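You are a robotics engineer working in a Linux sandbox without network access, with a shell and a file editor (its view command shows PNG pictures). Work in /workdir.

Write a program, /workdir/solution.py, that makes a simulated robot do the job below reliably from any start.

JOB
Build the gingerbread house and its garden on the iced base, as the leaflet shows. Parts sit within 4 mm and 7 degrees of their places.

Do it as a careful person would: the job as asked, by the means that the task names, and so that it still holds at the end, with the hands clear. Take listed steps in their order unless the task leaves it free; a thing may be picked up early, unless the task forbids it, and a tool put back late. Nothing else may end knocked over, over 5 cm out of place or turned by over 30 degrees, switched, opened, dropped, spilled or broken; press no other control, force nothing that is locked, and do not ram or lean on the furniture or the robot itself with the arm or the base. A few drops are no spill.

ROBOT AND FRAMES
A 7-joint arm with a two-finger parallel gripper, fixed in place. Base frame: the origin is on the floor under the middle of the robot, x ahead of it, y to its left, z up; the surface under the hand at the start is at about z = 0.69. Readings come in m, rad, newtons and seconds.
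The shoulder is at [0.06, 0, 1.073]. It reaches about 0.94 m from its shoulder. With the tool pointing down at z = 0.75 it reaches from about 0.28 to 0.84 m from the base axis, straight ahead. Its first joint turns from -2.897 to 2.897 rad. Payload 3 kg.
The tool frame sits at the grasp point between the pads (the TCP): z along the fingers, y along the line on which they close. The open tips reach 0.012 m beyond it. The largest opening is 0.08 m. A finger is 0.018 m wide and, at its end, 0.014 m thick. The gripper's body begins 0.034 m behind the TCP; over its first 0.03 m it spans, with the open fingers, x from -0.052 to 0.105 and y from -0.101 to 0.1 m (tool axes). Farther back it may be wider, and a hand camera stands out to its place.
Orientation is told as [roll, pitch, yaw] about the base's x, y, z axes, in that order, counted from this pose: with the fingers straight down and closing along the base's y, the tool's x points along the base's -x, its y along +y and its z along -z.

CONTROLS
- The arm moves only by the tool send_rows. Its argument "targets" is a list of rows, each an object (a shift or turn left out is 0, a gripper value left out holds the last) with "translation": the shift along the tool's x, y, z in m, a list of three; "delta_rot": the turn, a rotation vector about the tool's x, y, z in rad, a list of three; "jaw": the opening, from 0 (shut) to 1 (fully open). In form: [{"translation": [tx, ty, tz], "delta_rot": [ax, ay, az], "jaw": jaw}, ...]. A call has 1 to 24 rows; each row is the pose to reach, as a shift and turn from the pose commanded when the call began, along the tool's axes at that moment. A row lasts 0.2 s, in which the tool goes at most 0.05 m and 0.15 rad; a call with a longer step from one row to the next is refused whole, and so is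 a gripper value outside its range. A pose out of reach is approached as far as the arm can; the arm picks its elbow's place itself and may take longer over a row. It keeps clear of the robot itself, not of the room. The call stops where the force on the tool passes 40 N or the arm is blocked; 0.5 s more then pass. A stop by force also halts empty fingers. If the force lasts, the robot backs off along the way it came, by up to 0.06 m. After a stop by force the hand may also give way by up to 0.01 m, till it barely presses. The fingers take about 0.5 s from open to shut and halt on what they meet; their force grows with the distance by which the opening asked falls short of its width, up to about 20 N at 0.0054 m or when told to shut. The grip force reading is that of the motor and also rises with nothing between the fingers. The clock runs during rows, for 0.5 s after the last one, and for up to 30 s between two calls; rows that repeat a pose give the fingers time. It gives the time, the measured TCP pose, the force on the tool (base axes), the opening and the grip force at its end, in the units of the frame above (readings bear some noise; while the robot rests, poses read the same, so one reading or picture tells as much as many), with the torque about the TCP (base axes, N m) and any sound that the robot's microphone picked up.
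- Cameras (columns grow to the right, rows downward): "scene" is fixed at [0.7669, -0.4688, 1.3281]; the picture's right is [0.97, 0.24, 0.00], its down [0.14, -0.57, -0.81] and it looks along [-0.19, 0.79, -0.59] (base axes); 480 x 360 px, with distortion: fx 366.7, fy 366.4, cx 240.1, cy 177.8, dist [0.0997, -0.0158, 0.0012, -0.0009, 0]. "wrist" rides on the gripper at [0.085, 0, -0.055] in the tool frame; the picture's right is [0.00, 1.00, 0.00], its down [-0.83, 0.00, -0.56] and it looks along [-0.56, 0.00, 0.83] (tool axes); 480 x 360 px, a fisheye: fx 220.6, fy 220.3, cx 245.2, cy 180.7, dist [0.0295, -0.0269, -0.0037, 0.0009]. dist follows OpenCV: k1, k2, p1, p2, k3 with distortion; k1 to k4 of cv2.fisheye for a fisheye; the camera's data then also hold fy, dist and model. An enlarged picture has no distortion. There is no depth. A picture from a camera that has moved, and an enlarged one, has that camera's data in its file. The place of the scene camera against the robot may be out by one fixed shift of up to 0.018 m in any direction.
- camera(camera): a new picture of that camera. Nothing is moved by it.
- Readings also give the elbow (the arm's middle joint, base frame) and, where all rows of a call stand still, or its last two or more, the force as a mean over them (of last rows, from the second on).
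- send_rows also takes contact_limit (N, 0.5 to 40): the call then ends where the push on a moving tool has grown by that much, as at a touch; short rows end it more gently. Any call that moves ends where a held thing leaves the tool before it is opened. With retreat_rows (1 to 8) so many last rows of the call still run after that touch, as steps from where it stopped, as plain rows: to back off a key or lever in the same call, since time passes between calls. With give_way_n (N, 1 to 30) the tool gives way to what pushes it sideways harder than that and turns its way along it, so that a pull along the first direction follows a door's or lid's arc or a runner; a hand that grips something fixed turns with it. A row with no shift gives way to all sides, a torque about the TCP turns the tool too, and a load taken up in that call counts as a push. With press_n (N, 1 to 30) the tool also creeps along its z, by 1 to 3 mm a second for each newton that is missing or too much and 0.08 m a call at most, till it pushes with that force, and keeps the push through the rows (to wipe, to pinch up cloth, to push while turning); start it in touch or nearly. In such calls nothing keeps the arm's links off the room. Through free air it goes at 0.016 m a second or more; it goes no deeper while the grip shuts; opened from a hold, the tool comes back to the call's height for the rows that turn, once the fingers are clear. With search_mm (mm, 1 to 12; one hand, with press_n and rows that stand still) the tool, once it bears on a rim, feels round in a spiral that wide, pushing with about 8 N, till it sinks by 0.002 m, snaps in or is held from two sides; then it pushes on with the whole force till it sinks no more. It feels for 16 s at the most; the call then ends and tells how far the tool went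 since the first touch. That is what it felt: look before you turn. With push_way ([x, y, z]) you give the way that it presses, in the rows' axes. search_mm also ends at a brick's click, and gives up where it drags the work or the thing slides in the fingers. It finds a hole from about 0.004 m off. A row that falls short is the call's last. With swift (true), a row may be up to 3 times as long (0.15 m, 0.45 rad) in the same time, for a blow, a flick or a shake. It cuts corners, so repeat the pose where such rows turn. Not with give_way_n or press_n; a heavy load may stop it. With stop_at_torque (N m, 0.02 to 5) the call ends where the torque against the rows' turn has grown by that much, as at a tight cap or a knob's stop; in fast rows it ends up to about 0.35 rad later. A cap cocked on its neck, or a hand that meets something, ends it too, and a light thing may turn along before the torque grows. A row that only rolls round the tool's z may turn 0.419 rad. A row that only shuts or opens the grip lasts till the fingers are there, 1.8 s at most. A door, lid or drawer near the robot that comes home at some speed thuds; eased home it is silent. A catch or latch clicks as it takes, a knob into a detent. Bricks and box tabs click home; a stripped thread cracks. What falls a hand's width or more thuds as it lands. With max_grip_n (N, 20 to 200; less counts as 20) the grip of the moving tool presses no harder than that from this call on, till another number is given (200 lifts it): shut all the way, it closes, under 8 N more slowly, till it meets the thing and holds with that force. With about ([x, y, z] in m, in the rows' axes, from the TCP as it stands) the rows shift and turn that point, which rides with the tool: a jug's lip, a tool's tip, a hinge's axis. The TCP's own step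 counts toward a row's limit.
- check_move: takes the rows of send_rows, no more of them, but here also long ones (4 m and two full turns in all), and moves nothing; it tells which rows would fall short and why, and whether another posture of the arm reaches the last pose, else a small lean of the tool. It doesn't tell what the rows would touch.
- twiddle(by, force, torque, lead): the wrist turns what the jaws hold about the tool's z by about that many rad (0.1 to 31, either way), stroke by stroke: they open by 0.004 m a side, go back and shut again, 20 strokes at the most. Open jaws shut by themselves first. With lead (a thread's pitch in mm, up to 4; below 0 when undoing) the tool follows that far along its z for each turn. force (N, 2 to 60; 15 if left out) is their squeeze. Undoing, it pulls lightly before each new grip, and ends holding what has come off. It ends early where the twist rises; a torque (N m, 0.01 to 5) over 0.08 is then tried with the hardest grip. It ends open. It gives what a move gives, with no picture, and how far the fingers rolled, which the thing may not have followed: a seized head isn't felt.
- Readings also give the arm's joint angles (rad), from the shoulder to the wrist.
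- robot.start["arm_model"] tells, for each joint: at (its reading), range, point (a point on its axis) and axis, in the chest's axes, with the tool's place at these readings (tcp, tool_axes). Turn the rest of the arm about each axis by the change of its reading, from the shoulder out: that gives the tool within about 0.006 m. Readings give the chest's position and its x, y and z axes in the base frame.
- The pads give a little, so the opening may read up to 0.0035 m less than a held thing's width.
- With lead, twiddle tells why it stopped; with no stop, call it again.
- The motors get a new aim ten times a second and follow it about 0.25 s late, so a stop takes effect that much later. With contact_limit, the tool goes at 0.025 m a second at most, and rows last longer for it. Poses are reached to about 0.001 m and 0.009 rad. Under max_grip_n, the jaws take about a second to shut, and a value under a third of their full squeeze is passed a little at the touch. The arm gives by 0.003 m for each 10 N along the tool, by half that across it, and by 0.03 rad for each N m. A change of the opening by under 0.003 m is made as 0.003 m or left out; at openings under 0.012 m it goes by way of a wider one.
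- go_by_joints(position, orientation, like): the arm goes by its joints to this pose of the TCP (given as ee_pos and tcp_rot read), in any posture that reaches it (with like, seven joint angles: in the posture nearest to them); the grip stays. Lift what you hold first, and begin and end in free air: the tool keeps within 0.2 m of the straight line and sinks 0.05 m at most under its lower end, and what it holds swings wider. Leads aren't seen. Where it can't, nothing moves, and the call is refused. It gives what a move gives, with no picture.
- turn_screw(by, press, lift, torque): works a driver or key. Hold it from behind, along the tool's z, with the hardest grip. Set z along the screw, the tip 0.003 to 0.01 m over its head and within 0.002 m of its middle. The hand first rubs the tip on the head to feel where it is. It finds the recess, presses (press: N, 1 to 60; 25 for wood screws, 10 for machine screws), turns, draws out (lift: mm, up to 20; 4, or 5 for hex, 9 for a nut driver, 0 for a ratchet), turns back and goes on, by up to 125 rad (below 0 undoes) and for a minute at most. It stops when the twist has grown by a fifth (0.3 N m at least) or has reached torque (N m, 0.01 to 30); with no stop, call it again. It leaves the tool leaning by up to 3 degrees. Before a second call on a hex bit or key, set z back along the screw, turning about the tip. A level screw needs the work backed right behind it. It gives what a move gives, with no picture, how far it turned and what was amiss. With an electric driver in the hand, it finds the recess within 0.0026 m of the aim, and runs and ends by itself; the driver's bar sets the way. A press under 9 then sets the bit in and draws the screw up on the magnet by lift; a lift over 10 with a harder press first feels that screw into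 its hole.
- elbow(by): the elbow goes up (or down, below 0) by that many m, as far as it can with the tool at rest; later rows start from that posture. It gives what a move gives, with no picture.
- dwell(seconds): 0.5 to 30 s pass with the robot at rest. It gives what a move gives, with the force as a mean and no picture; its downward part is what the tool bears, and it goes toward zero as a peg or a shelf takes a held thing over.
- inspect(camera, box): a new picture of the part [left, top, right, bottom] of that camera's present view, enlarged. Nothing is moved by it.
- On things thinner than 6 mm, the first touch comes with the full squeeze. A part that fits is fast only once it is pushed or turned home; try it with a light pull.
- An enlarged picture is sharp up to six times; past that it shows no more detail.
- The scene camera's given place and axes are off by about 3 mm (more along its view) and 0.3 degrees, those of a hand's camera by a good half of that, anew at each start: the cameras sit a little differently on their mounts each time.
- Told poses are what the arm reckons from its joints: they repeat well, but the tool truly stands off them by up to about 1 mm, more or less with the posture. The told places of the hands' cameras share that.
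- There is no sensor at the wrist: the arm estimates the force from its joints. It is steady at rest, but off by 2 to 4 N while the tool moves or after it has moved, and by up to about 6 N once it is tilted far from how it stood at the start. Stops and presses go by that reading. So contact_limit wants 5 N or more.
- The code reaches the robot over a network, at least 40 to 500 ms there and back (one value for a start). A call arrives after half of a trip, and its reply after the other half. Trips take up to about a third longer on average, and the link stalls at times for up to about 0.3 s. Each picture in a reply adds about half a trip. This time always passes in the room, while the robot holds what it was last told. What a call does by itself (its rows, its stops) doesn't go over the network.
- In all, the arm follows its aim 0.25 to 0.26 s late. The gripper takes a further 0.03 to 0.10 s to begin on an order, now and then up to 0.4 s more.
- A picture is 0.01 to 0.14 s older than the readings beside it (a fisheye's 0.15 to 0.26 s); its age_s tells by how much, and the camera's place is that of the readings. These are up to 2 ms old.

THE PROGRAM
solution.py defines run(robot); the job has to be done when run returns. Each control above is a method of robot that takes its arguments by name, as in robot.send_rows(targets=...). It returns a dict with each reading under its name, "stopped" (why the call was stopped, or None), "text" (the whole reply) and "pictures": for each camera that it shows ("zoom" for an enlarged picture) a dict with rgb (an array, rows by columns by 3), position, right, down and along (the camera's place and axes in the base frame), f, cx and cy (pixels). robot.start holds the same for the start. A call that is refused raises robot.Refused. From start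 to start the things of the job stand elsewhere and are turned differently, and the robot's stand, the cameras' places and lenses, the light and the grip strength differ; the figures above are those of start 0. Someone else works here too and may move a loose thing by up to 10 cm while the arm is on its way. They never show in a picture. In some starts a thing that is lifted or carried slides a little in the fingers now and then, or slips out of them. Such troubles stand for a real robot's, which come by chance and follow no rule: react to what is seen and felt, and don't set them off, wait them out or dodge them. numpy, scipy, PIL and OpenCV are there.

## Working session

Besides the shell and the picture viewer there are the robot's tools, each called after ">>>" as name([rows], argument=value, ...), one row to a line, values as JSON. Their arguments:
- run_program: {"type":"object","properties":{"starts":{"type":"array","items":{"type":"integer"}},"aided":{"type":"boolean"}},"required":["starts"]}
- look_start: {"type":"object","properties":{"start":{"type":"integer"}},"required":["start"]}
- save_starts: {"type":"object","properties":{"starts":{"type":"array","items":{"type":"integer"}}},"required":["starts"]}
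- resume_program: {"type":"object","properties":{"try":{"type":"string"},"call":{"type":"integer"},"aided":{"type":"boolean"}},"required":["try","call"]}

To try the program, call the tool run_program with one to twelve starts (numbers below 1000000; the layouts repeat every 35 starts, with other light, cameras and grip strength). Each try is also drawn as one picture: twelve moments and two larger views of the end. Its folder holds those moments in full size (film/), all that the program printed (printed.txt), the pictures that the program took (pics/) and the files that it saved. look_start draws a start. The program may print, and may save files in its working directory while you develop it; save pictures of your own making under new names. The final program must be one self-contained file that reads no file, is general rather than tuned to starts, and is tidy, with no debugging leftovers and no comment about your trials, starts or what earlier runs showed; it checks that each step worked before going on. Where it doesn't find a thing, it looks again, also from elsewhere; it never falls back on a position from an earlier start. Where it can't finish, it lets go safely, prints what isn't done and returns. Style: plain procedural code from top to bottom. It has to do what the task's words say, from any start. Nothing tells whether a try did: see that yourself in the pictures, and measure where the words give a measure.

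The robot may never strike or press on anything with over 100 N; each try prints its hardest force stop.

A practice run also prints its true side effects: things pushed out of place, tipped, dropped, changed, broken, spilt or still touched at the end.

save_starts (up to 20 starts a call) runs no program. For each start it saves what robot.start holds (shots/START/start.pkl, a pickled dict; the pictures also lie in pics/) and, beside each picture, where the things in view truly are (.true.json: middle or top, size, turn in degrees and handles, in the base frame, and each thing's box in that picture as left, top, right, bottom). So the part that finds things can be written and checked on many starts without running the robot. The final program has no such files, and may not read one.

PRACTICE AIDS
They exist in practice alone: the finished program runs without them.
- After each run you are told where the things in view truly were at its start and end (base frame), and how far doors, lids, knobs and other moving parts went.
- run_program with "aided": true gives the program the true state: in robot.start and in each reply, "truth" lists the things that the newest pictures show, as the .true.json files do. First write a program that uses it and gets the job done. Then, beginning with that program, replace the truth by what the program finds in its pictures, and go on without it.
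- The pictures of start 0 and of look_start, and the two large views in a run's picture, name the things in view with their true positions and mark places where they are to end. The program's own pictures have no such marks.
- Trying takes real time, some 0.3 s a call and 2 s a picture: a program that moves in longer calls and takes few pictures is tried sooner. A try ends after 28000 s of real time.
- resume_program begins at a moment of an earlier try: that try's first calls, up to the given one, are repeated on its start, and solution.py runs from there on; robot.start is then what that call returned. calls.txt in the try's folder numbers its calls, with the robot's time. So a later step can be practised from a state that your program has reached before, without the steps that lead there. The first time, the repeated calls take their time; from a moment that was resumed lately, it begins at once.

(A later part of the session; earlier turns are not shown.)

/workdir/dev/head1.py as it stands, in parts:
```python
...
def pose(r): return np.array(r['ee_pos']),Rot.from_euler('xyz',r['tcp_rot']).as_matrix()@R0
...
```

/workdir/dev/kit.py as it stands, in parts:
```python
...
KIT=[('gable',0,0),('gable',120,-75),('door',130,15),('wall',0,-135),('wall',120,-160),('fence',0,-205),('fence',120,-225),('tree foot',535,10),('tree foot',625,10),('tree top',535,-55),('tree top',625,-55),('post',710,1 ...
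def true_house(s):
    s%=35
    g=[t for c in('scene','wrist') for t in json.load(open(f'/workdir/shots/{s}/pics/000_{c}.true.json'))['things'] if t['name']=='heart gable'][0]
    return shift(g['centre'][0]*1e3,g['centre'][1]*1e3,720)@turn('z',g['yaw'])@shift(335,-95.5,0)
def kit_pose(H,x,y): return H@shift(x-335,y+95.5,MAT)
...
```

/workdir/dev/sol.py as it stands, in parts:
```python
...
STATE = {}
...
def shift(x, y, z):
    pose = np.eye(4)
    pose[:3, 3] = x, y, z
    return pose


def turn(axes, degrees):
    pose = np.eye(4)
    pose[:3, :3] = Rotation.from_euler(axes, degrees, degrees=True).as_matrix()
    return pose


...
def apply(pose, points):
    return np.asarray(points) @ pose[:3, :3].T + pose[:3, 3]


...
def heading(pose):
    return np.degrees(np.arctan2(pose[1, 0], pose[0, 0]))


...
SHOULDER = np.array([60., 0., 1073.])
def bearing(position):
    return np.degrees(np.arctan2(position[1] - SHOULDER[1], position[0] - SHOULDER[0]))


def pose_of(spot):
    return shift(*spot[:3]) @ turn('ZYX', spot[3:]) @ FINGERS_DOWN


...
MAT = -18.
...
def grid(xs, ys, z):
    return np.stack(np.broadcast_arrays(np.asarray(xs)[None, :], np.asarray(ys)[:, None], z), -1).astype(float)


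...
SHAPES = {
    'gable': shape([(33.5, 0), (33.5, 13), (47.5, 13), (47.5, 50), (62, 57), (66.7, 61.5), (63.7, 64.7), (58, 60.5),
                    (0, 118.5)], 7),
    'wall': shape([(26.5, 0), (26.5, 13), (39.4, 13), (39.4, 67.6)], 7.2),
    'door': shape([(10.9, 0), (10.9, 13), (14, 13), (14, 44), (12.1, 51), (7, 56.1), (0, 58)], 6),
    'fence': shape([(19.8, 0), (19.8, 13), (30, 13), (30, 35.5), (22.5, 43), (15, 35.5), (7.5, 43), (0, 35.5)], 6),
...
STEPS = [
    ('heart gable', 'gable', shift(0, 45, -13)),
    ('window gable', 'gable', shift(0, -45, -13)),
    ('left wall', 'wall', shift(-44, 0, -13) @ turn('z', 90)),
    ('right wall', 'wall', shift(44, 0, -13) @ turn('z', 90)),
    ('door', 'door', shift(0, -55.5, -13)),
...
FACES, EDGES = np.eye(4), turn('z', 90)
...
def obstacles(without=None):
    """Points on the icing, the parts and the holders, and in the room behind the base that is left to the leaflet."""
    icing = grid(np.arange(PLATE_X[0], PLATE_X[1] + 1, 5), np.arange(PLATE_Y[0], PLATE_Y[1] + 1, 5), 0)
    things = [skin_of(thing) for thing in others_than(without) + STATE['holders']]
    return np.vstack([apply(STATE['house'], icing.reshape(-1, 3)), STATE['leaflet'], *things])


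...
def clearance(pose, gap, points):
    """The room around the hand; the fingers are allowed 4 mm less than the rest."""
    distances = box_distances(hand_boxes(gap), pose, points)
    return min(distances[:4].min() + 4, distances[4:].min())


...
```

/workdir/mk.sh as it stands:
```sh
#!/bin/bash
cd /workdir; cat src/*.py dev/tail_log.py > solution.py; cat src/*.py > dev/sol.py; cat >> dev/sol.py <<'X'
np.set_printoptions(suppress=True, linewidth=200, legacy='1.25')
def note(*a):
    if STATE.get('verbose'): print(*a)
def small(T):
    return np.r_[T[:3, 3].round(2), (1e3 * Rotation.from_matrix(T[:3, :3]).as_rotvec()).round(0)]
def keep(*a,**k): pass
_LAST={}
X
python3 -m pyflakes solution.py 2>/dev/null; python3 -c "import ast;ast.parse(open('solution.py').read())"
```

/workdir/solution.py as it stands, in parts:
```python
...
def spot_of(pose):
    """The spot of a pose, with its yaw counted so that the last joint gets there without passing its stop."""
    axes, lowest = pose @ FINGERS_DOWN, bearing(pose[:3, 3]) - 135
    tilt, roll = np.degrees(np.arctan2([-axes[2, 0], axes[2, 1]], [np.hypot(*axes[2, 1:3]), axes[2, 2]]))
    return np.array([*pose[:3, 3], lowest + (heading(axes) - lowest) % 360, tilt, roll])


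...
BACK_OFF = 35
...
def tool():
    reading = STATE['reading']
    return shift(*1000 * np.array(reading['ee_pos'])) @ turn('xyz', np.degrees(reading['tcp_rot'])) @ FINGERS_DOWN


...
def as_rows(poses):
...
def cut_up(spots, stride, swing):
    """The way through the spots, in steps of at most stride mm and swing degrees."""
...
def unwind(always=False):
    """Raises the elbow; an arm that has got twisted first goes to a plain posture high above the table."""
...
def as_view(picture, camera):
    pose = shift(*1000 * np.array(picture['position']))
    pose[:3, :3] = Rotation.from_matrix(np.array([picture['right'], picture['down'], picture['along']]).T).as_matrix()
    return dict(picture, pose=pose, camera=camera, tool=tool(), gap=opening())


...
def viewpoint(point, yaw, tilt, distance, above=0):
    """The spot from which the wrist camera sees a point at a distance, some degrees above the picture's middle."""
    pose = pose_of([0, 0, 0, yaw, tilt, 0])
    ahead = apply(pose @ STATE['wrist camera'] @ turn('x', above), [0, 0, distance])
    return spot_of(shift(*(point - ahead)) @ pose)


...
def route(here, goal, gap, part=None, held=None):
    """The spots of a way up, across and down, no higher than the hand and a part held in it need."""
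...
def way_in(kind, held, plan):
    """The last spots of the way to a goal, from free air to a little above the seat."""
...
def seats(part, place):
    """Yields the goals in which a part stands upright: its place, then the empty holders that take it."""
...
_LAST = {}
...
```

```bash
cd /workdir; for r in runs/015_start* runs/017_start*; do echo $r $(sed -n '/===== door 0/,/===== left tree foot/p' $r/log.txt | grep '^plan\|^no plan' | tail -1); done; cat dev/t8.py dev/show.py
```

```text
runs/015_start1 plan 1 17.9 [10. 5.8] 28 [ 0. 11. 34.] [ 598. -106. 736. 180. 30.] [ 432. -311. 741. 180. 30.] final
runs/015_start10 plan 1 14.4 [10. 5.8] 28 [ 0. 11. 34.] [497. 489. 734. 225. 30.] [525. 228. 740. 225. 30.] final
runs/015_start12 plan 1 11.4 [10. 5.8] 28 [ 0. 11. 34.] [426. 632. 736. 225. 30.] [454. 370. 741. 225. 30.] final
runs/015_start13 plan 1 14.9 [10. 5.8] 28 [ 0. 11. 34.] [532. 455. 735. 225. 30.] [560. 193. 740. 225. 30.] final
runs/015_start14 plan 1 14.4 [10. 5.8] 28 [ 0. 11. 34.] [497. 490. 736. 225. 30.] [525. 228. 741. 225. 30.] final
runs/015_start2 plan 1 15.5 [10. 5.8] 28 [ 0. 11. 34.] [462. 455. 736. 225. 30.] [490. 193. 741. 225. 30.] final
runs/015_start3 plan 1 13.8 [10. 5.8] 28 [ 0. 11. 34.] [462. 526. 735. 225. 30.] [491. 264. 740. 225. 30.] final
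runs/015_start4 plan 1 17.7 [10. 5.8] 28 [ 0. 11. 34.] [598. -55. 735. 180. 30.] [ 432. -260. 740. 180. 30.] final
runs/015_start6 plan 1 15.5 [10. 5.8] 28 [ 0. 11. 34.] [463. 455. 736. 225. 30.] [490. 193. 741. 225. 30.] final
runs/015_start7 plan 1 17.8 [10. 5.8] 28 [ 0. 11. 34.] [598. -55. 736. 180. 30.] [ 433. -260. 741. 180. 30.] final
runs/015_start8 plan 1 16.3 [10. 5.8] 28 [ 0. 11. 34.] [532. 384. 736. 225. 30.] [560. 122. 741. 225. 30.] final
runs/015_start9 plan 1 17.3 [10. 5.8] 28 [ 0. 11. 34.] [ 419. -426. 736. 135. 30.] [ 157. -454. 741. 135. 30.] final
runs/017_start35 plan 1 19.0 [10. 5.8] 28 [ 0. 11. 34.] [497. 490. 736. 225. 30. -0.] [524. 228. 741. 225. 30. -0.] final
runs/017_start36 no plan 5
runs/017_start37 plan 1 21.9 [10. 5.8] 28 [ 0. 11. 34.] [462. 454. 736. 225. 30. 0.] [492. 193. 740. 225. 30. 0.] final
runs/017_start38 plan 1 19.5 [10. 5.8] 28 [ 0. 11. 34.] [461. 526. 735. 225. 30. 0.] [488. 262. 740. 225. 30. 0.] final
runs/017_start39 plan 1 24.9 [10. 8.2] 28 [ 0. 11. 38.] [598. -55. 739. 180. 30. 0.] [ 432. -260. 745. 180. 30. 0.] final
runs/017_start40 plan 1 18.9 [10. 5.8] 28 [ 0. 11. 34.] [497. 490. 735. 225. 30. -0.] [525. 228. 740. 225. 30. -0.] final
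runs/017_start41 plan 1 21.9 [10. 5.8] 28 [ 0. 11. 34.] [461. 455. 735. 225. 30. -0.] [489. 192. 740. 225. 30. -0.] final
runs/017_start42 no plan 5
runs/017_start45 plan 1 18.9 [10. 5.8] 28 [ 0. 11. 34.] [497. 490. 736. 225. 30. -0.] [525. 227. 741. 225. 30. -0.] final
runs/017_start47 plan 1 15.9 [10. 5.8] 28 [ 0. 11. 34.] [425. 633. 735. 223. 30. -0.] [454. 370. 740. 225. 30. -0.] final
runs/017_start52 plan 1 20.8 [10. 5.8] 28 [ 0. 11. 34.] [497. 419. 735. 225. 30. 0.] [525. 157. 741. 225. 30. 0.] final
runs/017_start53 plan 1 22.5 [10. 5.8] 28 [ 0. 11. 34.] [426. 490. 736. 225. 30. 0.] [454. 228. 741. 225. 30. 0.] final
from kit import *
import sys,time,sol
sol.reachable=lambda *a:True
for s in map(int,sys.argv[1:]):
    H=STATE['house']=true_house(s);STATE['aim']=pose_of([450,100,950,0,0,0])
    STATE['parts']=[dict(kind=k,pose=kit_pose(H,x,y),place=None,fallen=False,pink=.4*(x==0)) for k,x,y in KIT+[('yellow gumdrop',103,-254+20)]]
    STATE['parts'][-1]['pose']=kit_pose(H,60,-285)
    STATE['holders']=[{'kind':p['kind']+' holder','pose':p['pose']} for p in STATE['parts'] if p['kind']+' holder' in SHAPES]
    board = grid(np.arange(-160, 161, 10), np.arange(0, 290, 10), 0).reshape(-1, 3)
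    STATE['leaflet'] = apply(STATE['house'] @ shift(0, 135, MAT) @ turn('x', 72), board)
    for name,kind,place in STEPS:
        t0=time.time();part=choose(name,kind,place);log=[]
        sol.note=lambda *a:log.append(a)
        pl=workable_plan(part,place)
        if pl is None: print(s,name,'NO PLAN');
        else:
            A,B=spot_of(pl['source']@pl['grasp']),spot_of(pl['pose']@pl['spin']@pl['grasp'])
            print(s,f'{name:17}',pl['width'],pl['grasp'][:3,3].round(),'tilt',round(A[4]),round(B[4]),'tw',round(A[3]-bearing(A)),round(B[3]-bearing(B)),'yawH',round(B[3]-heading(H)),'post',np.round(posture(A)),np.round(posture(B)),round(pl['cost'],1),np.round(pl['room'],1),pl['place'] is not None,round(time.time()-t0,1))
            STATE['aim']=pose_of(B)
        part['pose']=H@place;part['place']=place
import sys; sys.path.insert(0,'/workdir/dev')
from kp import *
run=sys.argv[1]; lo,hi=int(sys.argv[2]),int(sys.argv[3]); ims=[]
labels=sys.argv[4].split(',') if len(sys.argv)>4 and sys.argv[4] else None
for k in load(run):
    if lo<=k['call']<=hi and (not labels or k['label'] in labels):
        v=view_of(run,k); im=v['rgb'].copy()
        pose=v['tool']@k['held'] if 'held' in k else k.get('pose',k.get('target'))
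        if pose is not None and 'kind' in k:
            im=draw(v,k['kind'],pose); r=true_of(k,k['kind'],pose)
            if r: print(k['call'],k['label'],k['kind'],(v['tool'][:3,:3].T@r[0]).round(1),'tilt',r[1]['tilt'],'gap',round(v['gap'],1))
        ims.append(label(im,k['label']+' %d'%k['call']))
sheet(ims,int(sys.argv[5]) if len(sys.argv)>5 else 4,'/tmp/a.png',int(sys.argv[6]) if len(sys.argv)>6 else 330)
```

```bash
cd /workdir; sed -n '/===== right wall/,$p' runs/017_start36/log.txt | cut -c1-150; echo; sed -n '/===== door/,/===== left tree/p' runs/015_start1/log.txt | cut -c1-150;  sed -n '/===== door/,/===== left tree/p' runs/017_start39/log.txt | cut -c1-150; sed -n '205,245p' runs/017_start36/calls.txt | cut -c1-200
```

```text
===== right wall 0 226.3
plan 1 3.0 [10.4  6. ] 8 [ 0.  0. 54.] [460.  24. 755.  90.   0.   0.] [ 499. -355.  760.   -0.    0.   -0.] final
look 1 [0.99] [-0.79 -0.9  -0.    0.   -0.    1.  ]
plan 1 1.9 [10.4  6. ] 8 [ 0.  0. 54.] [459.  25. 755.  90.   0.   0.] [ 499. -355.  760.   -0.    0.   -0.] final
there 0.99 236
grip [ 0.22 -0.11  0.4   1.    4.    1.  ] 7.5 [-0.211, 0.393, 0.159, 2.644, -0.529, 0.127, -1.107]
carried 7.5 [-0.871, 0.374, 0.187, 2.175, -0.124, 0.604, -1.119]
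base [-0.24 -0.35  0.    0.   -0.    0.  ] 326 328
lower (0, 0) [0.2 0.  0. ] False [0.0, 0.4, 1.2] 7.3
base [-0.05  0.07  0.   -0.   -0.    1.  ] 313 313
stands 2 0.97 174 1.3
===== door 0 281.1
  #210 check: row 3, 4 (row 3: joint 7 at its end (1 is at the shoulder); short by 0.014 m and 0
  #211 check: row 3, 4 (row 3: joint 7 at its end (1 is at the shoulder); short by 0.013 m and 0
  #212 check: row 3, 4 (row 3: joint 7 at its end (1 is at the shoulder); short by 0.012 m and 0
plan 4 41.5 [10.   7.2] 28 [ 0. 11. 38.] [ 598. -106.  739.  177.   46.    0.] [ 432. -310.  744.  180.   46.    0.] final
  #214 check: row 3, 4 (row 3: joint 7 at its end (1 is at the shoulder); short by 0.013 m and 1
  #215 check: row 3, 4 (row 3: joint 7 at its end (1 is at the shoulder); short by 0.014 m and 1
  #216 check: row 3, 4 (row 3: joint 7 at its end (1 is at the shoulder); short by 0.014 m and 1
  #217 check: row 3, 4, 5 (row 3: joint 2, 7 at its end (1 is at the shoulder); short by 0.015 m
  #218 check: row 3, 4 (row 3: joint 7 at its end (1 is at the shoulder); short by 0.014 m and 1
  #219 check: row 3, 4 (row 3: joint 7 at its end (1 is at the shoulder); short by 0.014 m and 1
  #220 check: row 3, 4 (row 3: joint 2, 7 at its end (1 is at the shoulder); short by 0.016 m an
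  #221 check: row 3, 4 (row 3: joint 7 at its end (1 is at the shoulder); short by 0.013 m and 0
  #222 check: row 3, 4 (row 3: joint 7 at its end (1 is at the shoulder); short by 0.015 m and 1
  #223 check: row 3, 4 (row 3: joint 7 at its end (1 is at the shoulder); short by 0.014 m and 0
  #224 check: row 3, 4 (row 3: joint 7 at its end (1 is at the shoulder); short by 0.013 m and 0
  #225 check: row 3, 4 (row 3: joint 2, 7 at its end (1 is at the shoulder); short by 0.016 m an
  #226 check: row 3, 4 (row 3: joint 7 at its end (1 is at the shoulder); short by 0.014 m and 1
  #227 check: row 3, 4 (row 3: joint 7 at its end (1 is at the shoulder); short by 0.015 m and 1
  #228 check: row 4, 5, 6 (row 4: joint 2, 7 at its end (1 is at the shoulder); short by 0.015 m
  #229 check: row 4, 5, 6 (row 4: joint 2, 7 at its end (1 is at the shoulder); short by 0.017 m
  #230 check: row 3, 4 (row 3: joint 2, 7 at its end (1 is at the shoulder); short by 0.017 m an
  #231 check: row 4, 5, 6 (row 4: joint 2, 7 at its end (1 is at the shoulder); short by 0.015 m
  #232 check: row 3, 4 (row 3: joint 2, 7 at its end (1 is at the shoulder); short by 0.017 m an
  #233 check: row 4, 5, 6 (row 4: joint 2, 7 at its end (1 is at the shoulder); short by 0.017 m
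look 1 [0.83] [ 0.15  0.66 -0.   -0.    0.   42.  ]
  #237 check: row 4, 5, 6 (row 4: joint 7 at its end (1 is at the shoulder); short by 0.004 m an
  #238 check: row 4, 5, 6 (row 4: joint 7 at its end (1 is at the shoulder); short by 0.004 m an
  #239 check: row 4, 5, 6 (row 4: joint 7 at its end (1 is at the shoulder); short by 0.004 m an
  #240 check: row 4, 5 (row 4: joint 7 at its end (1 is at the shoulder); short by 0.004 m and 1
  #241 check: row 4, 5 (row 4: joint 7 at its end (1 is at the shoulder); short by 0.003 m and 1
no plan 5
stops []
===== door 1 295.0
real 594.5728380680084 sim 321.5

===== door 0 247.9
plan 1 18.9 [10.   5.8] 28 [ 0. 11. 34.] [ 598. -106.  736.  177.   30.] [ 432. -311.  741.  180.   30.] final
look 1 0.84 [ 0.61  0.4   0.   -0.   -0.   43.  ]
plan 1 17.9 [10.   5.8] 28 [ 0. 11. 34.] [ 598. -106.  736.  180.   30.] [ 432. -311.  741.  180.   30.] final
there 0.92 92
grip [ 0.19  0.04  1.16 -1.   -2.    0.  ] 26.599999999999998 [-0.946, 0.848, 0.567, 2.049, -2.358, 0.162, -1.442]
carried 26.599999999999998 [-1.857, 0.822, 0.73, 2.334, -1.946, 0.003, -2.529]
base [-0.63 -0.12  0.   -0.   -0.    7.  ] 244 244
  #215 send_rows: stopped in row 6: the force on the tool changed by as much a {}
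lower (0, 0) [ 0.3  0.9 13.3] True [0.2, 0.8, 2.6] 26.599999999999998
  #218 send_rows: stopped in row 15: the force on the tool changed by as much  {}
lower (0, -6) [-6.5 -0.5 13.4] True [-0.7, -0.2, 2.2] 26.599999999999998
  #221 send_rows: stopped in row 15: the force on the tool changed by as much  {}
lower (0, 0) [-0.9 -0.2  0.7] True [-0.1, 0.1, 1.8] 26.599999999999998
unwind [-1.82  0.83  0.7   2.3  -1.97 -0.01 -2.5 ] [ 416. -310. 1060.] [-2.566, 1.306, 1.878, 2.522, -1.162, 1.005, -3.154]
unwound [ 377. -276. 1074.] [-0.686, -0.386, -0.028, 2.47, -0.01, 1.059, -0.777]
base [ 0.17  0.2   0.   -0.   -0.    0.  ] 334 334
there 0.87 110
===== left tree foot 0 314.6
===== door 0 324.1
  #194 check: row 3, 4 (row 3: joint 7 at its end (1 is at the shoulder); short by 0.015 m and 1
  #195 check: row 3, 4 (row 3: joint 7 at its end (1 is at the shoulder); short by 0.014 m and 1
  #196 check: row 3, 4 (row 3: joint 7 at its end (1 is at the shoulder); short by 0.014 m and 0
  #197 check: row 3 (row 3: joint 7 at its end (1 is at the shoulder); short by 0.012 m and 0.87
  #198 check: row 5, 6, 7 (row 5: joint 5 at its end (1 is at the shoulder); short by 0.086 m an
no plan 5
stops []
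unwind [-0.06  0.39 -0.53  2.34  0.1   0.26  0.6 ] [ 508. -332. 1061.] [0.126, -0.07, -0.723, 2.22, -0.29, 0.782, 0.81]
unwound [ 397. -250. 1073.] [-0.62, -0.384, -0.017, 2.47, -0.005, 1.061, -0.78]
look 1 [0.8] [ 1.06  0.41  0.   -0.    0.   43.  ]
plan 1 24.9 [10.   8.2] 28 [ 0. 11. 38.] [598. -55. 739. 180.  30.   0.] [ 432. -260.  745.  180.   30.    0.] final
there 0.92 91
grip [-0.03  0.43 -0.05 -1.   -3.    1.  ] 26.599999999999998 [-0.602, 0.737, 0.365, 2.037, -2.566, 0.106, -0.97]
carried 26.599999999999998 [-1.744, 0.73, 0.749, 2.337, -2.512, -0.012, -1.819]
base [ 0.43 -0.02  0.   -0.    0.    0.  ] 247 247
lower (0, 0) [-0.1 -0.1 -0.2] False [1.3, 0.6, 2.1] 26.599999999999998
unwind [-1.73  0.76  0.74  2.32 -2.52  0.   -1.81] [ 413. -259. 1061.] [-2.587, 1.346, 1.937, 2.634, -1.199, 1.025, -3.042]
unwound [ 399. -248. 1073.] [-0.63, -0.387, -0.002, 2.471, -0.002, 1.059, -0.785]
base [ 0.15 -0.19  0.    0.    0.    1.  ] 298 333
stands 2 0.32 39 0.5
===== door 1 415.3
look 4 [0.48] [ -0.44  -0.02   0.8    4.     5.   -16.  ]
found [[-0.  0.  1.]] [ -0. -56. -12.]
===== door 2 439.0
===== left tree foot 0 441.5
205 277.0 s inspect
206 277.4 s check_move
207 281.1 s send_rows
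208 281.2 s inspect
209 282.5 s elbow
210 283.5 s check_move
211 284.2 s check_move
212 284.9 s check_move
213 285.6 s check_move
214 285.9 s check_move
215 286.1 s check_move
216 286.4 s check_move
217 286.7 s check_move
218 287.0 s check_move
219 287.3 s check_move
220 287.5 s check_move
221 287.8 s check_move
222 288.1 s check_move
223 288.3 s check_move
224 288.7 s check_move
225 288.9 s check_move
226 289.1 s check_move
227 289.4 s check_move
228 289.6 s check_move
229 289.9 s check_move
230 290.1 s check_move
231 290.4 s check_move
232 290.6 s check_move
233 290.8 s check_move
234 291.1 s check_move
235 295.0 s send_rows
236 295.1 s inspect
237 296.4 s check_move
238 297.1 s check_move
239 297.8 s check_move
240 298.4 s check_move
241 299.1 s check_move
242 310.4 s send_rows
243 310.6 s check_move
244 316.1 s send_rows
245 317.0 s send_rows
```

```bash
cd /workdir/dev; cat kit.py; cat > t27.py <<'E'
from kit import *
import sys,time,sol
for s in range(20):
    H=true_house(s); print(s,H[:2,3].round(),round(heading(H)),'bear',round(bearing(H[:3,3])), 'r', round(norm(H[:2,3]-SHOULDER[:2])))
s=1
H=STATE['house']=true_house(s);STATE['aim']=pose_of([450,100,950,0,0,0])
STATE['parts']=[dict(kind=k,pose=kit_pose(H,x,y),place=None,fallen=False,pink=.4*(x==0)) for k,x,y in KIT+[('yellow gumdrop',60,-285)]]
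STATE['holders']=[{'kind':p['kind']+' holder','pose':p['pose']} for p in STATE['parts'] if p['kind']+' holder' in SHAPES]
board = grid(np.arange(-160, 161, 10), np.arange(0, 290, 10), 0).reshape(-1, 3)
STATE['leaflet'] = apply(STATE['house'] @ shift(0, 135, MAT) @ turn('x', 72), board)
for name,k,p in STEPS[:5]:
    part=[q for q in STATE['parts'] if q['kind']==k and q['place'] is None][0]
    if name!='door': part['pose']=H@p;part['place']=p
pts=obstacles(part)
def room(pose,g):
    hand=pose@g
    return min(clearance(shift(0,0,r)@hand@shift(0,0,-b),40,pts) for b,r in ((0,0),(15,0),(35,0),(0,15),(0,40)))
for side in (1,-1):
  for tilt in (24,27,30,34,38,42,46):
    o=[]
    for z in (31,34,38):
      for x in (9,11):
        g=EDGES@pose_of([side*x,0,z,0,side*tilt,0])
        put=max(room(H@p@turn('z',a),g) for a in (0,180))
        o.append('%4.1f|%4.1f %4.1f'%(put,*[room(part['pose']@turn('z',a),g) for a in (0,180)]))
    print(side,tilt,'   '.join(o))
E
python3 t27.py
```

```text
from sol import *
import pickle,json
KIT=[('gable',0,0),('gable',120,-75),('door',130,15),('wall',0,-135),('wall',120,-160),('fence',0,-205),('fence',120,-225),('tree foot',535,10),('tree foot',625,10),('tree top',535,-55),('tree top',625,-55),('post',710,10),('post',710,-55),('roof panel',540,-170),('roof panel',655,-170),('red gumdrop',445,-285),('purple gumdrop',495,-285),('ridge stick',335,-285)]
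def true_house(s):
    s%=35
    g=[t for c in('scene','wrist') for t in json.load(open(f'/workdir/shots/{s}/pics/000_{c}.true.json'))['things'] if t['name']=='heart gable'][0]
    return shift(g['centre'][0]*1e3,g['centre'][1]*1e3,720)@turn('z',g['yaw'])@shift(335,-95.5,0)
def kit_pose(H,x,y): return H@shift(x-335,y+95.5,MAT)
def load_survey(s):
    d=pickle.load(open(f'/workdir/runs/011_start{s}/survey.pkl','rb'));STATE.update(d['state'])
    H=STATE['house'];STATE['house']=shift(*H[:2,3],719.8)@turn('z',round(heading(H)/45)*45)
    if s in(8,9): STATE['mount']['wrist']=np.array({8:[-0.2,-0.1,0.1,1.3,-0.5,0],9:[-0.6,-1.1,0,0.6,2.7,0.8]}[s])
    STATE['mount']={k:nudge(m) for k,m in STATE['mount'].items()}
    for v in d['views']: v['tool']=v['pose']@inv(STATE['wrist camera']);v['gap']=80
    return d
0 [571. 275.] -45 bear 28 r 580
1 [ 499. -310.] -90 bear -35 r 537
2 [536. 240.] -45 bear 27 r 533
3 [536. 311.] -45 bear 33 r 569
4 [ 499. -260.] -90 bear -31 r 510
5 [571. 275.] -45 bear 28 r 580
6 [536. 240.] -45 bear 27 r 533
7 [ 499. -260.] -90 bear -31 r 510
8 [607. 169.] -45 bear 17 r 573
9 [ 204. -501.] -135 bear -74 r 522
10 [571. 275.] -45 bear 28 r 580
11 [571. 346.] -45 bear 34 r 617
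12 [501. 417.] -45 bear 43 r 607
13 [607. 240.] -45 bear 24 r 597
14 [571. 275.] -45 bear 28 r 580
15 [571. 275.] -45 bear 28 r 580
16 [571. 275.] -45 bear 28 r 580
17 [571. 204.] -45 bear 22 r 550
18 [501. 275.] -45 bear 32 r 520
19 [359. 417.] -45 bear 54 r 513
1 24  0.0| 0.0 10.5    0.0| 0.0 10.6    0.0| 0.0 13.5    0.1| 0.0 13.5    3.0| 0.0 17.4    3.8| 0.0 17.5
1 27  0.0| 0.0 10.3    0.2| 0.0 10.3    2.0| 0.0 13.3    2.9| 0.0 13.3    5.5| 0.0 17.3    6.4| 0.0 17.3
1 30  2.2| 0.0 10.2    3.2| 0.0 10.2    4.8| 0.0 13.2    5.8| 0.0 13.2    6.3| 0.0 17.1    8.2| 0.0 17.1
1 34  5.9| 0.0 10.2    6.3| 0.0 10.2    5.9| 0.0 13.1    7.9| 0.0 13.1    5.9| 0.0 17.1    7.9| 0.0 17.1
1 38  4.0| 0.0 10.1    2.4| 0.0 10.1    5.6| 0.0 13.1    4.3| 0.0 13.1    5.6| 0.0 17.1    7.0| 0.0 17.0
1 42  0.5| 0.0 10.1    0.5| 0.0 10.3    3.5| 0.0 13.1    3.5| 0.0 13.2    5.4| 0.0 17.1    7.3| 0.0 17.2
1 46  1.9| 0.0 10.3    2.2| 0.0 10.3    4.9| 0.0 13.2    5.0| 0.0 13.3    5.2| 0.0 17.2    7.1| 0.0 17.2
-1 24  0.0|10.5  0.0    0.0|10.6  0.0    0.0|13.5  0.0    0.0|13.5  0.0    0.0|17.4  0.0    0.0|17.5  0.0
-1 27  0.0|10.3  0.0    0.0|10.3  0.0    0.0|13.3  0.0    0.0|13.3  0.0    0.0|17.3  0.0    0.0|17.3  0.0
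-1 30  0.0|10.2  0.0    0.0|10.2  0.0    0.0|13.2  0.0    0.0|13.2  0.0    0.0|17.1  0.0    0.0|17.1  0.0
-1 34  0.0|10.2  0.0    0.8|10.2  0.0    0.0|13.1  0.0    0.7|13.1  0.0    0.0|17.1  0.0    0.6|17.1  0.0
-1 38  0.0| 2.1  0.0    0.0| 2.1  0.0    0.8| 5.1  0.0    0.0| 5.1  0.0    3.3| 9.1  0.0    2.1| 9.1  0.0
-1 42 -1.1|-6.1 -6.1   -1.1|-6.1 -6.1    0.0|-3.1 -3.1    0.0|-3.1 -3.1    0.0| 0.9  0.0    0.0| 0.9  0.0
-1 46 -9.1|-14.1 -14.1   -9.1|-14.1 -14.1   -6.1|-11.1 -11.1   -6.1|-11.1 -11.1   -2.1|-7.1 -7.1   -2.1|-7.1 -7.1
```

```bash
cd /workdir; cat > dev/tail_door.py <<'E'
# DEV
KIT=[('gable',0,0),('gable',120,-75),('door',130,15),('wall',0,-135),('wall',120,-160),('fence',0,-205),('fence',120,-225),('tree foot',535,10),('tree foot',625,10),('tree top',535,-55),('tree top',625,-55),('post',710,10),('post',710,-55),('roof panel',540,-170),('roof panel',655,-170),('red gumdrop',445,-285),('purple gumdrop',495,-285),('ridge stick',335,-285)]
def run(robot):
    STATE.update(robot=robot, reading=robot.start, parts=[], holders=[], white={}, mount={'wrist': np.eye(4), 'scene': np.eye(4)})
    STATE['aim'] = tool()
    STATE['wrist camera'] = inv(tool()) @ as_view(robot.start['pictures']['wrist'], 'wrist')['pose']
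    _LAST['n']=0
    unwind(True)
    B=bearing(tool()[:3,3])
    out=open('table.txt','w')
    for r in (500,550,620):
      for facing in (-15,0,15,30,40,50):
        H=STATE['house']=shift(*SHOULDER[:2],720)@turn('z',B)@shift(r,0,0)@turn('z',facing-90)
        STATE['parts']=[dict(kind=k,pose=H@shift(x-335,y+95.5,MAT),place=None,fallen=False,pink=.4*(x==0)) for k,x,y in KIT]
        STATE['holders']=[{'kind':p['kind']+' holder','pose':p['pose']} for p in STATE['parts'] if p['kind']+' holder' in SHAPES]
        board = grid(np.arange(-160, 161, 10), np.arange(0, 290, 10), 0).reshape(-1, 3)
        STATE['leaflet'] = apply(H @ shift(0, 135, MAT) @ turn('x', 72), board)
        for name,k,p in STEPS[:5]:
            part=[q for q in STATE['parts'] if q['kind']==k and q['place'] is None][0]
            if name!='door': part['pose']=H@p;part['place']=p
        line='r%d f%3d '%(r,facing)
        for tilt in (30,36):
            g=EDGES@pose_of([11,0,34,0,tilt,0])
            spin=max((0,180),key=lambda a:clearance(H@p@turn('z',a)@g,40,obstacles(part)))
            plan=dict(next(seats(part,p)),spin=turn('z',spin))
            hand=part['pose']@turn('z',180)@g
            pick,put=spot_of(hand),spot_of(plan['pose']@plan['spin']@g)
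            put[3]=pick[3]+(put[3]-pick[3]+180)%360-180
            last=way_in('door',inv(g),plan)
            for s in last: s[3]=put[3]
            line+=' | t%d tw %d %d '%(tilt,pick[3]-bearing(pick)-45,put[3]-bearing(put)-45)
            top=apply(part['pose'],[0,0,58])
            for lookyaw in (None,pick[3],bearing(pick)+45,bearing(pick)+100):
                pre=[] if lookyaw is None else [viewpoint(top,lookyaw,15,130,19)]
                here=pre[0] if pre else spot_of(STATE['aim'])
                goal=spot_of(hand@shift(0,0,-BACK_OFF))
                for variant in range(3):
                    way=route(here,goal,40)
                    mid=[[],[np.r_[way[0][:4],goal[4:]]],[np.r_[way[2][:4],0,0]]][variant]
                    spots=[*pre,way[0],*mid,*way[2:],pick,*route(pick,last[0],40,part,inv(g)),*last,put]
                    w=[spot_of(STATE['aim'])]
                    for spot in cut_up([*w,*spots],600,80): w+=[spot] if norm(spot-w[-1])>1 else []
                    try: rep=robot.check_move(targets=as_rows([pose_of(s) for s in w[1:]])).get('would fall short')
                    except robot.Refused: rep='joint R'
                    line+='.' if not rep else str(rep).split('joint ')[1][0] if 'joint ' in str(rep) else 'x'
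                line+=' '
        print(line,file=out,flush=True)
E
./mk.sh; cp solution.py dev/keep_solution.py; cat dev/tail_door.py >> solution.py
```

```text
(no output)
```

>>> run_program(starts=[0], aided=true)

```text
start 0: the program ran to its end; ended at 224 s after 435 calls; force stops 0; side effects: none; picture: runs/018_start0/film.png
truly, at the start (base frame, m): heart gable middle [0.402, 0.579, 0.762], turned -45.0 degrees; window gable middle [0.434, 0.441, 0.762], turned -45.0 degrees; house wall middle [0.307, 0.484, 0.736], turned -45.0 degrees; fence piece middle [0.257, 0.434, 0.724], turned -45.0 degrees; tree foot middle [0.788, 0.208, 0.736], turned -45.0 degrees; house wall middle [0.374, 0.381, 0.736], turned -45.0 degrees; fence piece middle [0.328, 0.335, 0.724], turned -45.0 degrees; tree foot middle [0.851, 0.144, 0.736], turned -45.0 degrees; chocolate door middle [0.505, 0.498, 0.731], turned -45.0 degrees; tree top middle [0.742, 0.162, 0.739], turned -45.0 degrees; candy post middle [0.911, 0.084, 0.737], turned -45.0 degrees; roof panel middle [0.664, 0.077, 0.714], turned -45.0 degrees; tree top middle [0.805, 0.098, 0.739], turned -45.0 degrees; candy post middle [0.865, 0.038, 0.737], turned -45.0 degrees; roof panel middle [0.745, -0.004, 0.714], turned -45.0 degrees; red gumdrop middle [0.515, 0.063, 0.716], turned -45.0 degrees
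truly, at the end (base frame, m): heart gable middle [0.402, 0.579, 0.762], turned -45.0 degrees; window gable middle [0.434, 0.441, 0.762], turned -45.0 degrees; house wall middle [0.307, 0.484, 0.736], turned -45.0 degrees; fence piece middle [0.257, 0.434, 0.724], turned -45.0 degrees; tree foot middle [0.788, 0.208, 0.736], turned -45.0 degrees; house wall middle [0.374, 0.381, 0.736], turned -45.0 degrees; fence piece middle [0.328, 0.335, 0.724], turned -45.0 degrees; tree foot middle [0.851, 0.144, 0.736], turned -45.0 degrees; chocolate door middle [0.505, 0.498, 0.731], turned -45.0 degrees; tree top middle [0.742, 0.162, 0.739], turned -45.0 degrees; candy post middle [0.911, 0.084, 0.737], turned -45.0 degrees; roof panel middle [0.664, 0.077, 0.714], turned -45.0 degrees; tree top middle [0.805, 0.098, 0.739], turned -45.0 degrees; candy post middle [0.865, 0.038, 0.737], turned -45.0 degrees; roof panel middle [0.745, -0.004, 0.714], turned -45.0 degrees; red gumdrop middle [0.515, 0.063, 0.716], turned -45.0 degrees
```

```bash
cd /workdir; cat runs/018_start0/table.txt; cp dev/keep_solution.py solution.py
```

```text
r500 f-15  | t30 tw 105 117 ... ... .x. ...  | t36 tw 105 117 ... ... .x. ... 
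r500 f  0  | t30 tw 116 134 ... ... ... ...  | t36 tw 116 134 ... ... ... ... 
r500 f 15  | t30 tw 127 152 ... ..6 ... ...  | t36 tw 127 152 ... ... ... ... 
r500 f 30  | t30 tw 139 169 ... ... ... ...  | t36 tw 139 169 ... ... ... ... 
r500 f 40  | t30 tw 148 180 ... ... ... ...  | t36 tw 148 180 ... ... 1.. ... 
r500 f 50  | t30 tw 157 191 ... ... ..x ...  | t36 tw 157 191 ... ... ..x ... 
r550 f-15  | t30 tw 106 117 ... ... xxx ...  | t36 tw 106 117 ... ... xxx ... 
r550 f  0  | t30 tw 117 134 ... ... .x. ...  | t36 tw 117 134 ... ... .x. ... 
r550 f 15  | t30 tw 129 152 ... ... ... ...  | t36 tw 129 152 ... ... ... ... 
r550 f 30  | t30 tw 141 168 ... ... ... ...  | t36 tw 141 168 ... ... ... ... 
r550 f 40  | t30 tw 150 179 ... ... ... ...  | t36 tw 150 179 ... ... ... ... 
r550 f 50  | t30 tw 160 190 ... ... ..x ...  | t36 tw 160 190 ... ... ..x ... 
r620 f-15  | t30 tw 107 118 ... ... xxx ...  | t36 tw 107 118 ... ... xxx ... 
r620 f  0  | t30 tw 119 134 ... ... xxx ...  | t36 tw 119 134 ... ... xxx ... 
r620 f 15  | t30 tw 131 151 ... ... .x. ...  | t36 tw 131 151 ... ... .x. ... 
r620 f 30  | t30 tw 144 168 ... ... ... ...  | t36 tw 144 168 ... ... .x. ... 
r620 f 40  | t30 tw 153 179 ... ... ... ...  | t36 tw 153 179 ... ... ... ... 
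r620 f 50  | t30 tw 163 190 ... ... ..x ...  | t36 tw 163 190 ... ... ..x ... 
```

```bash
cd /workdir; python3 dev/show.py runs/017_start42 170 420 gripped,lead,after 4 330; cat dev/where.py; python3 dev/where.py runs/017_start42 'window gable' | head -30
```

```text
import sys; sys.path.insert(0,'/workdir/dev')
from kp import *
# true places (house frame) of things with a name, over a run
run,name=sys.argv[1],sys.argv[2]; last=None
for k in load(run):
    for t in k['truth'] or []:
        if name in t['name'] and 'centre' in t:
            c=apply(inv(k['house']),1000*np.array(t['centre']))
            if last is None or norm(c-last)>4:
                print(run,k['call'],k['label'],t['name'],c.round(),'tilt',t['tilt'],'yaw',round(t['yaw']-heading(k['house'])))
            last=c; breakTraceback (most recent call last):
  File "/workdir/dev/show.py", line 5, in <module>
    for k in load(run):
             ~~~~^^^^^
  File "/workdir/dev/kp.py", line 7, in load
    with open(f'/workdir/runs/{run}/keep.pkl','rb') as f:
         ~~~~^^^^^^^^^^^^^^^^^^^^^^^^^^^^^^^^^^^^^^
FileNotFoundError: [Errno 2] No such file or directory: '/workdir/runs/runs/017_start42/keep.pkl'
Traceback (most recent call last):
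  File "/workdir/dev/where.py", line 5, in <module>
    for k in load(run):
             ~~~~^^^^^
  File "/workdir/dev/kp.py", line 7, in load
    with open(f'/workdir/runs/{run}/keep.pkl','rb') as f:
         ~~~~^^^^^^^^^^^^^^^^^^^^^^^^^^^^^^^^^^^^^^
FileNotFoundError: [Errno 2] No such file or directory: '/workdir/runs/runs/017_start42/keep.pkl'
```

View /tmp/a.png

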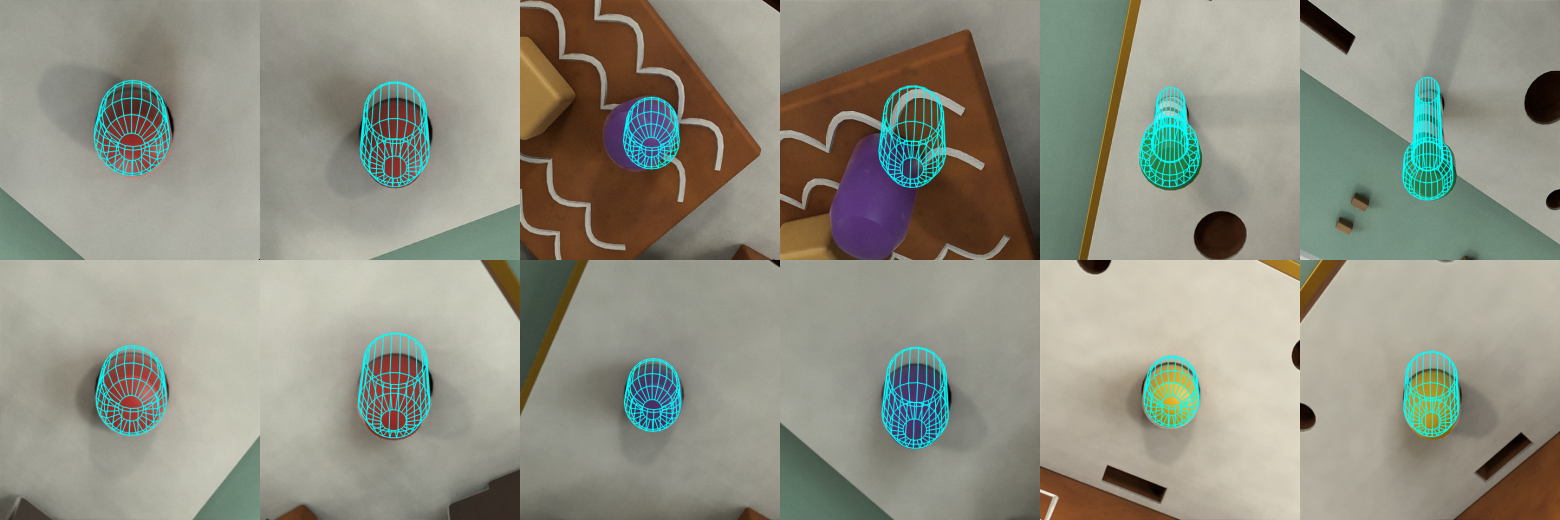

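```bash
cd /workdir; python3 dev/show.py 017_start42 170 420 gripped,lead,after 4 330; python3 dev/where.py 017_start42 'window gable' | head -30; python3 dev/where.py 017_start42 'heart gable'
```

```text
179 gripped wall [-1.7  1.   0.2] tilt 0 gap 7.4
183 lead wall [-1.1 -0.6 -0.7] tilt 1 gap 7.4
268 lead wall [-0.9 -0.2 -0.5] tilt 1 gap 7.4
357 lead wall [-1.   0.7  0.1] tilt 1 gap 7.4
372 after wall [-1.7  0.6 -1. ] tilt 0 gap 80.0
395 after wall [-1.2 -1.4 -1. ] tilt 0 gap 80.0
410 gripped wall [-0.2  0.3 -1. ] tilt 0 gap 7.4
414 lead wall [ 0.3 -0.8 -1.6] tilt 0 gap 7.4
017_start42 26 survey window gable [-214.   20.   43.] tilt 0 yaw 0
017_start42 107 lead window gable [  2. -45.  85.] tilt 0 yaw 0
017_start42 123 after window gable [  1. -45.  48.] tilt 0 yaw 0
017_start42 268 lead window gable [  2. -50.  48.] tilt 6 yaw 0
017_start42 26 survey heart gable [-334.   96.   43.] tilt 0 yaw 0
017_start42 73 lead heart gable [ 1. 45. 85.] tilt 0 yaw 0
017_start42 85 after heart gable [ 1. 45. 48.] tilt 0 yaw 0
```

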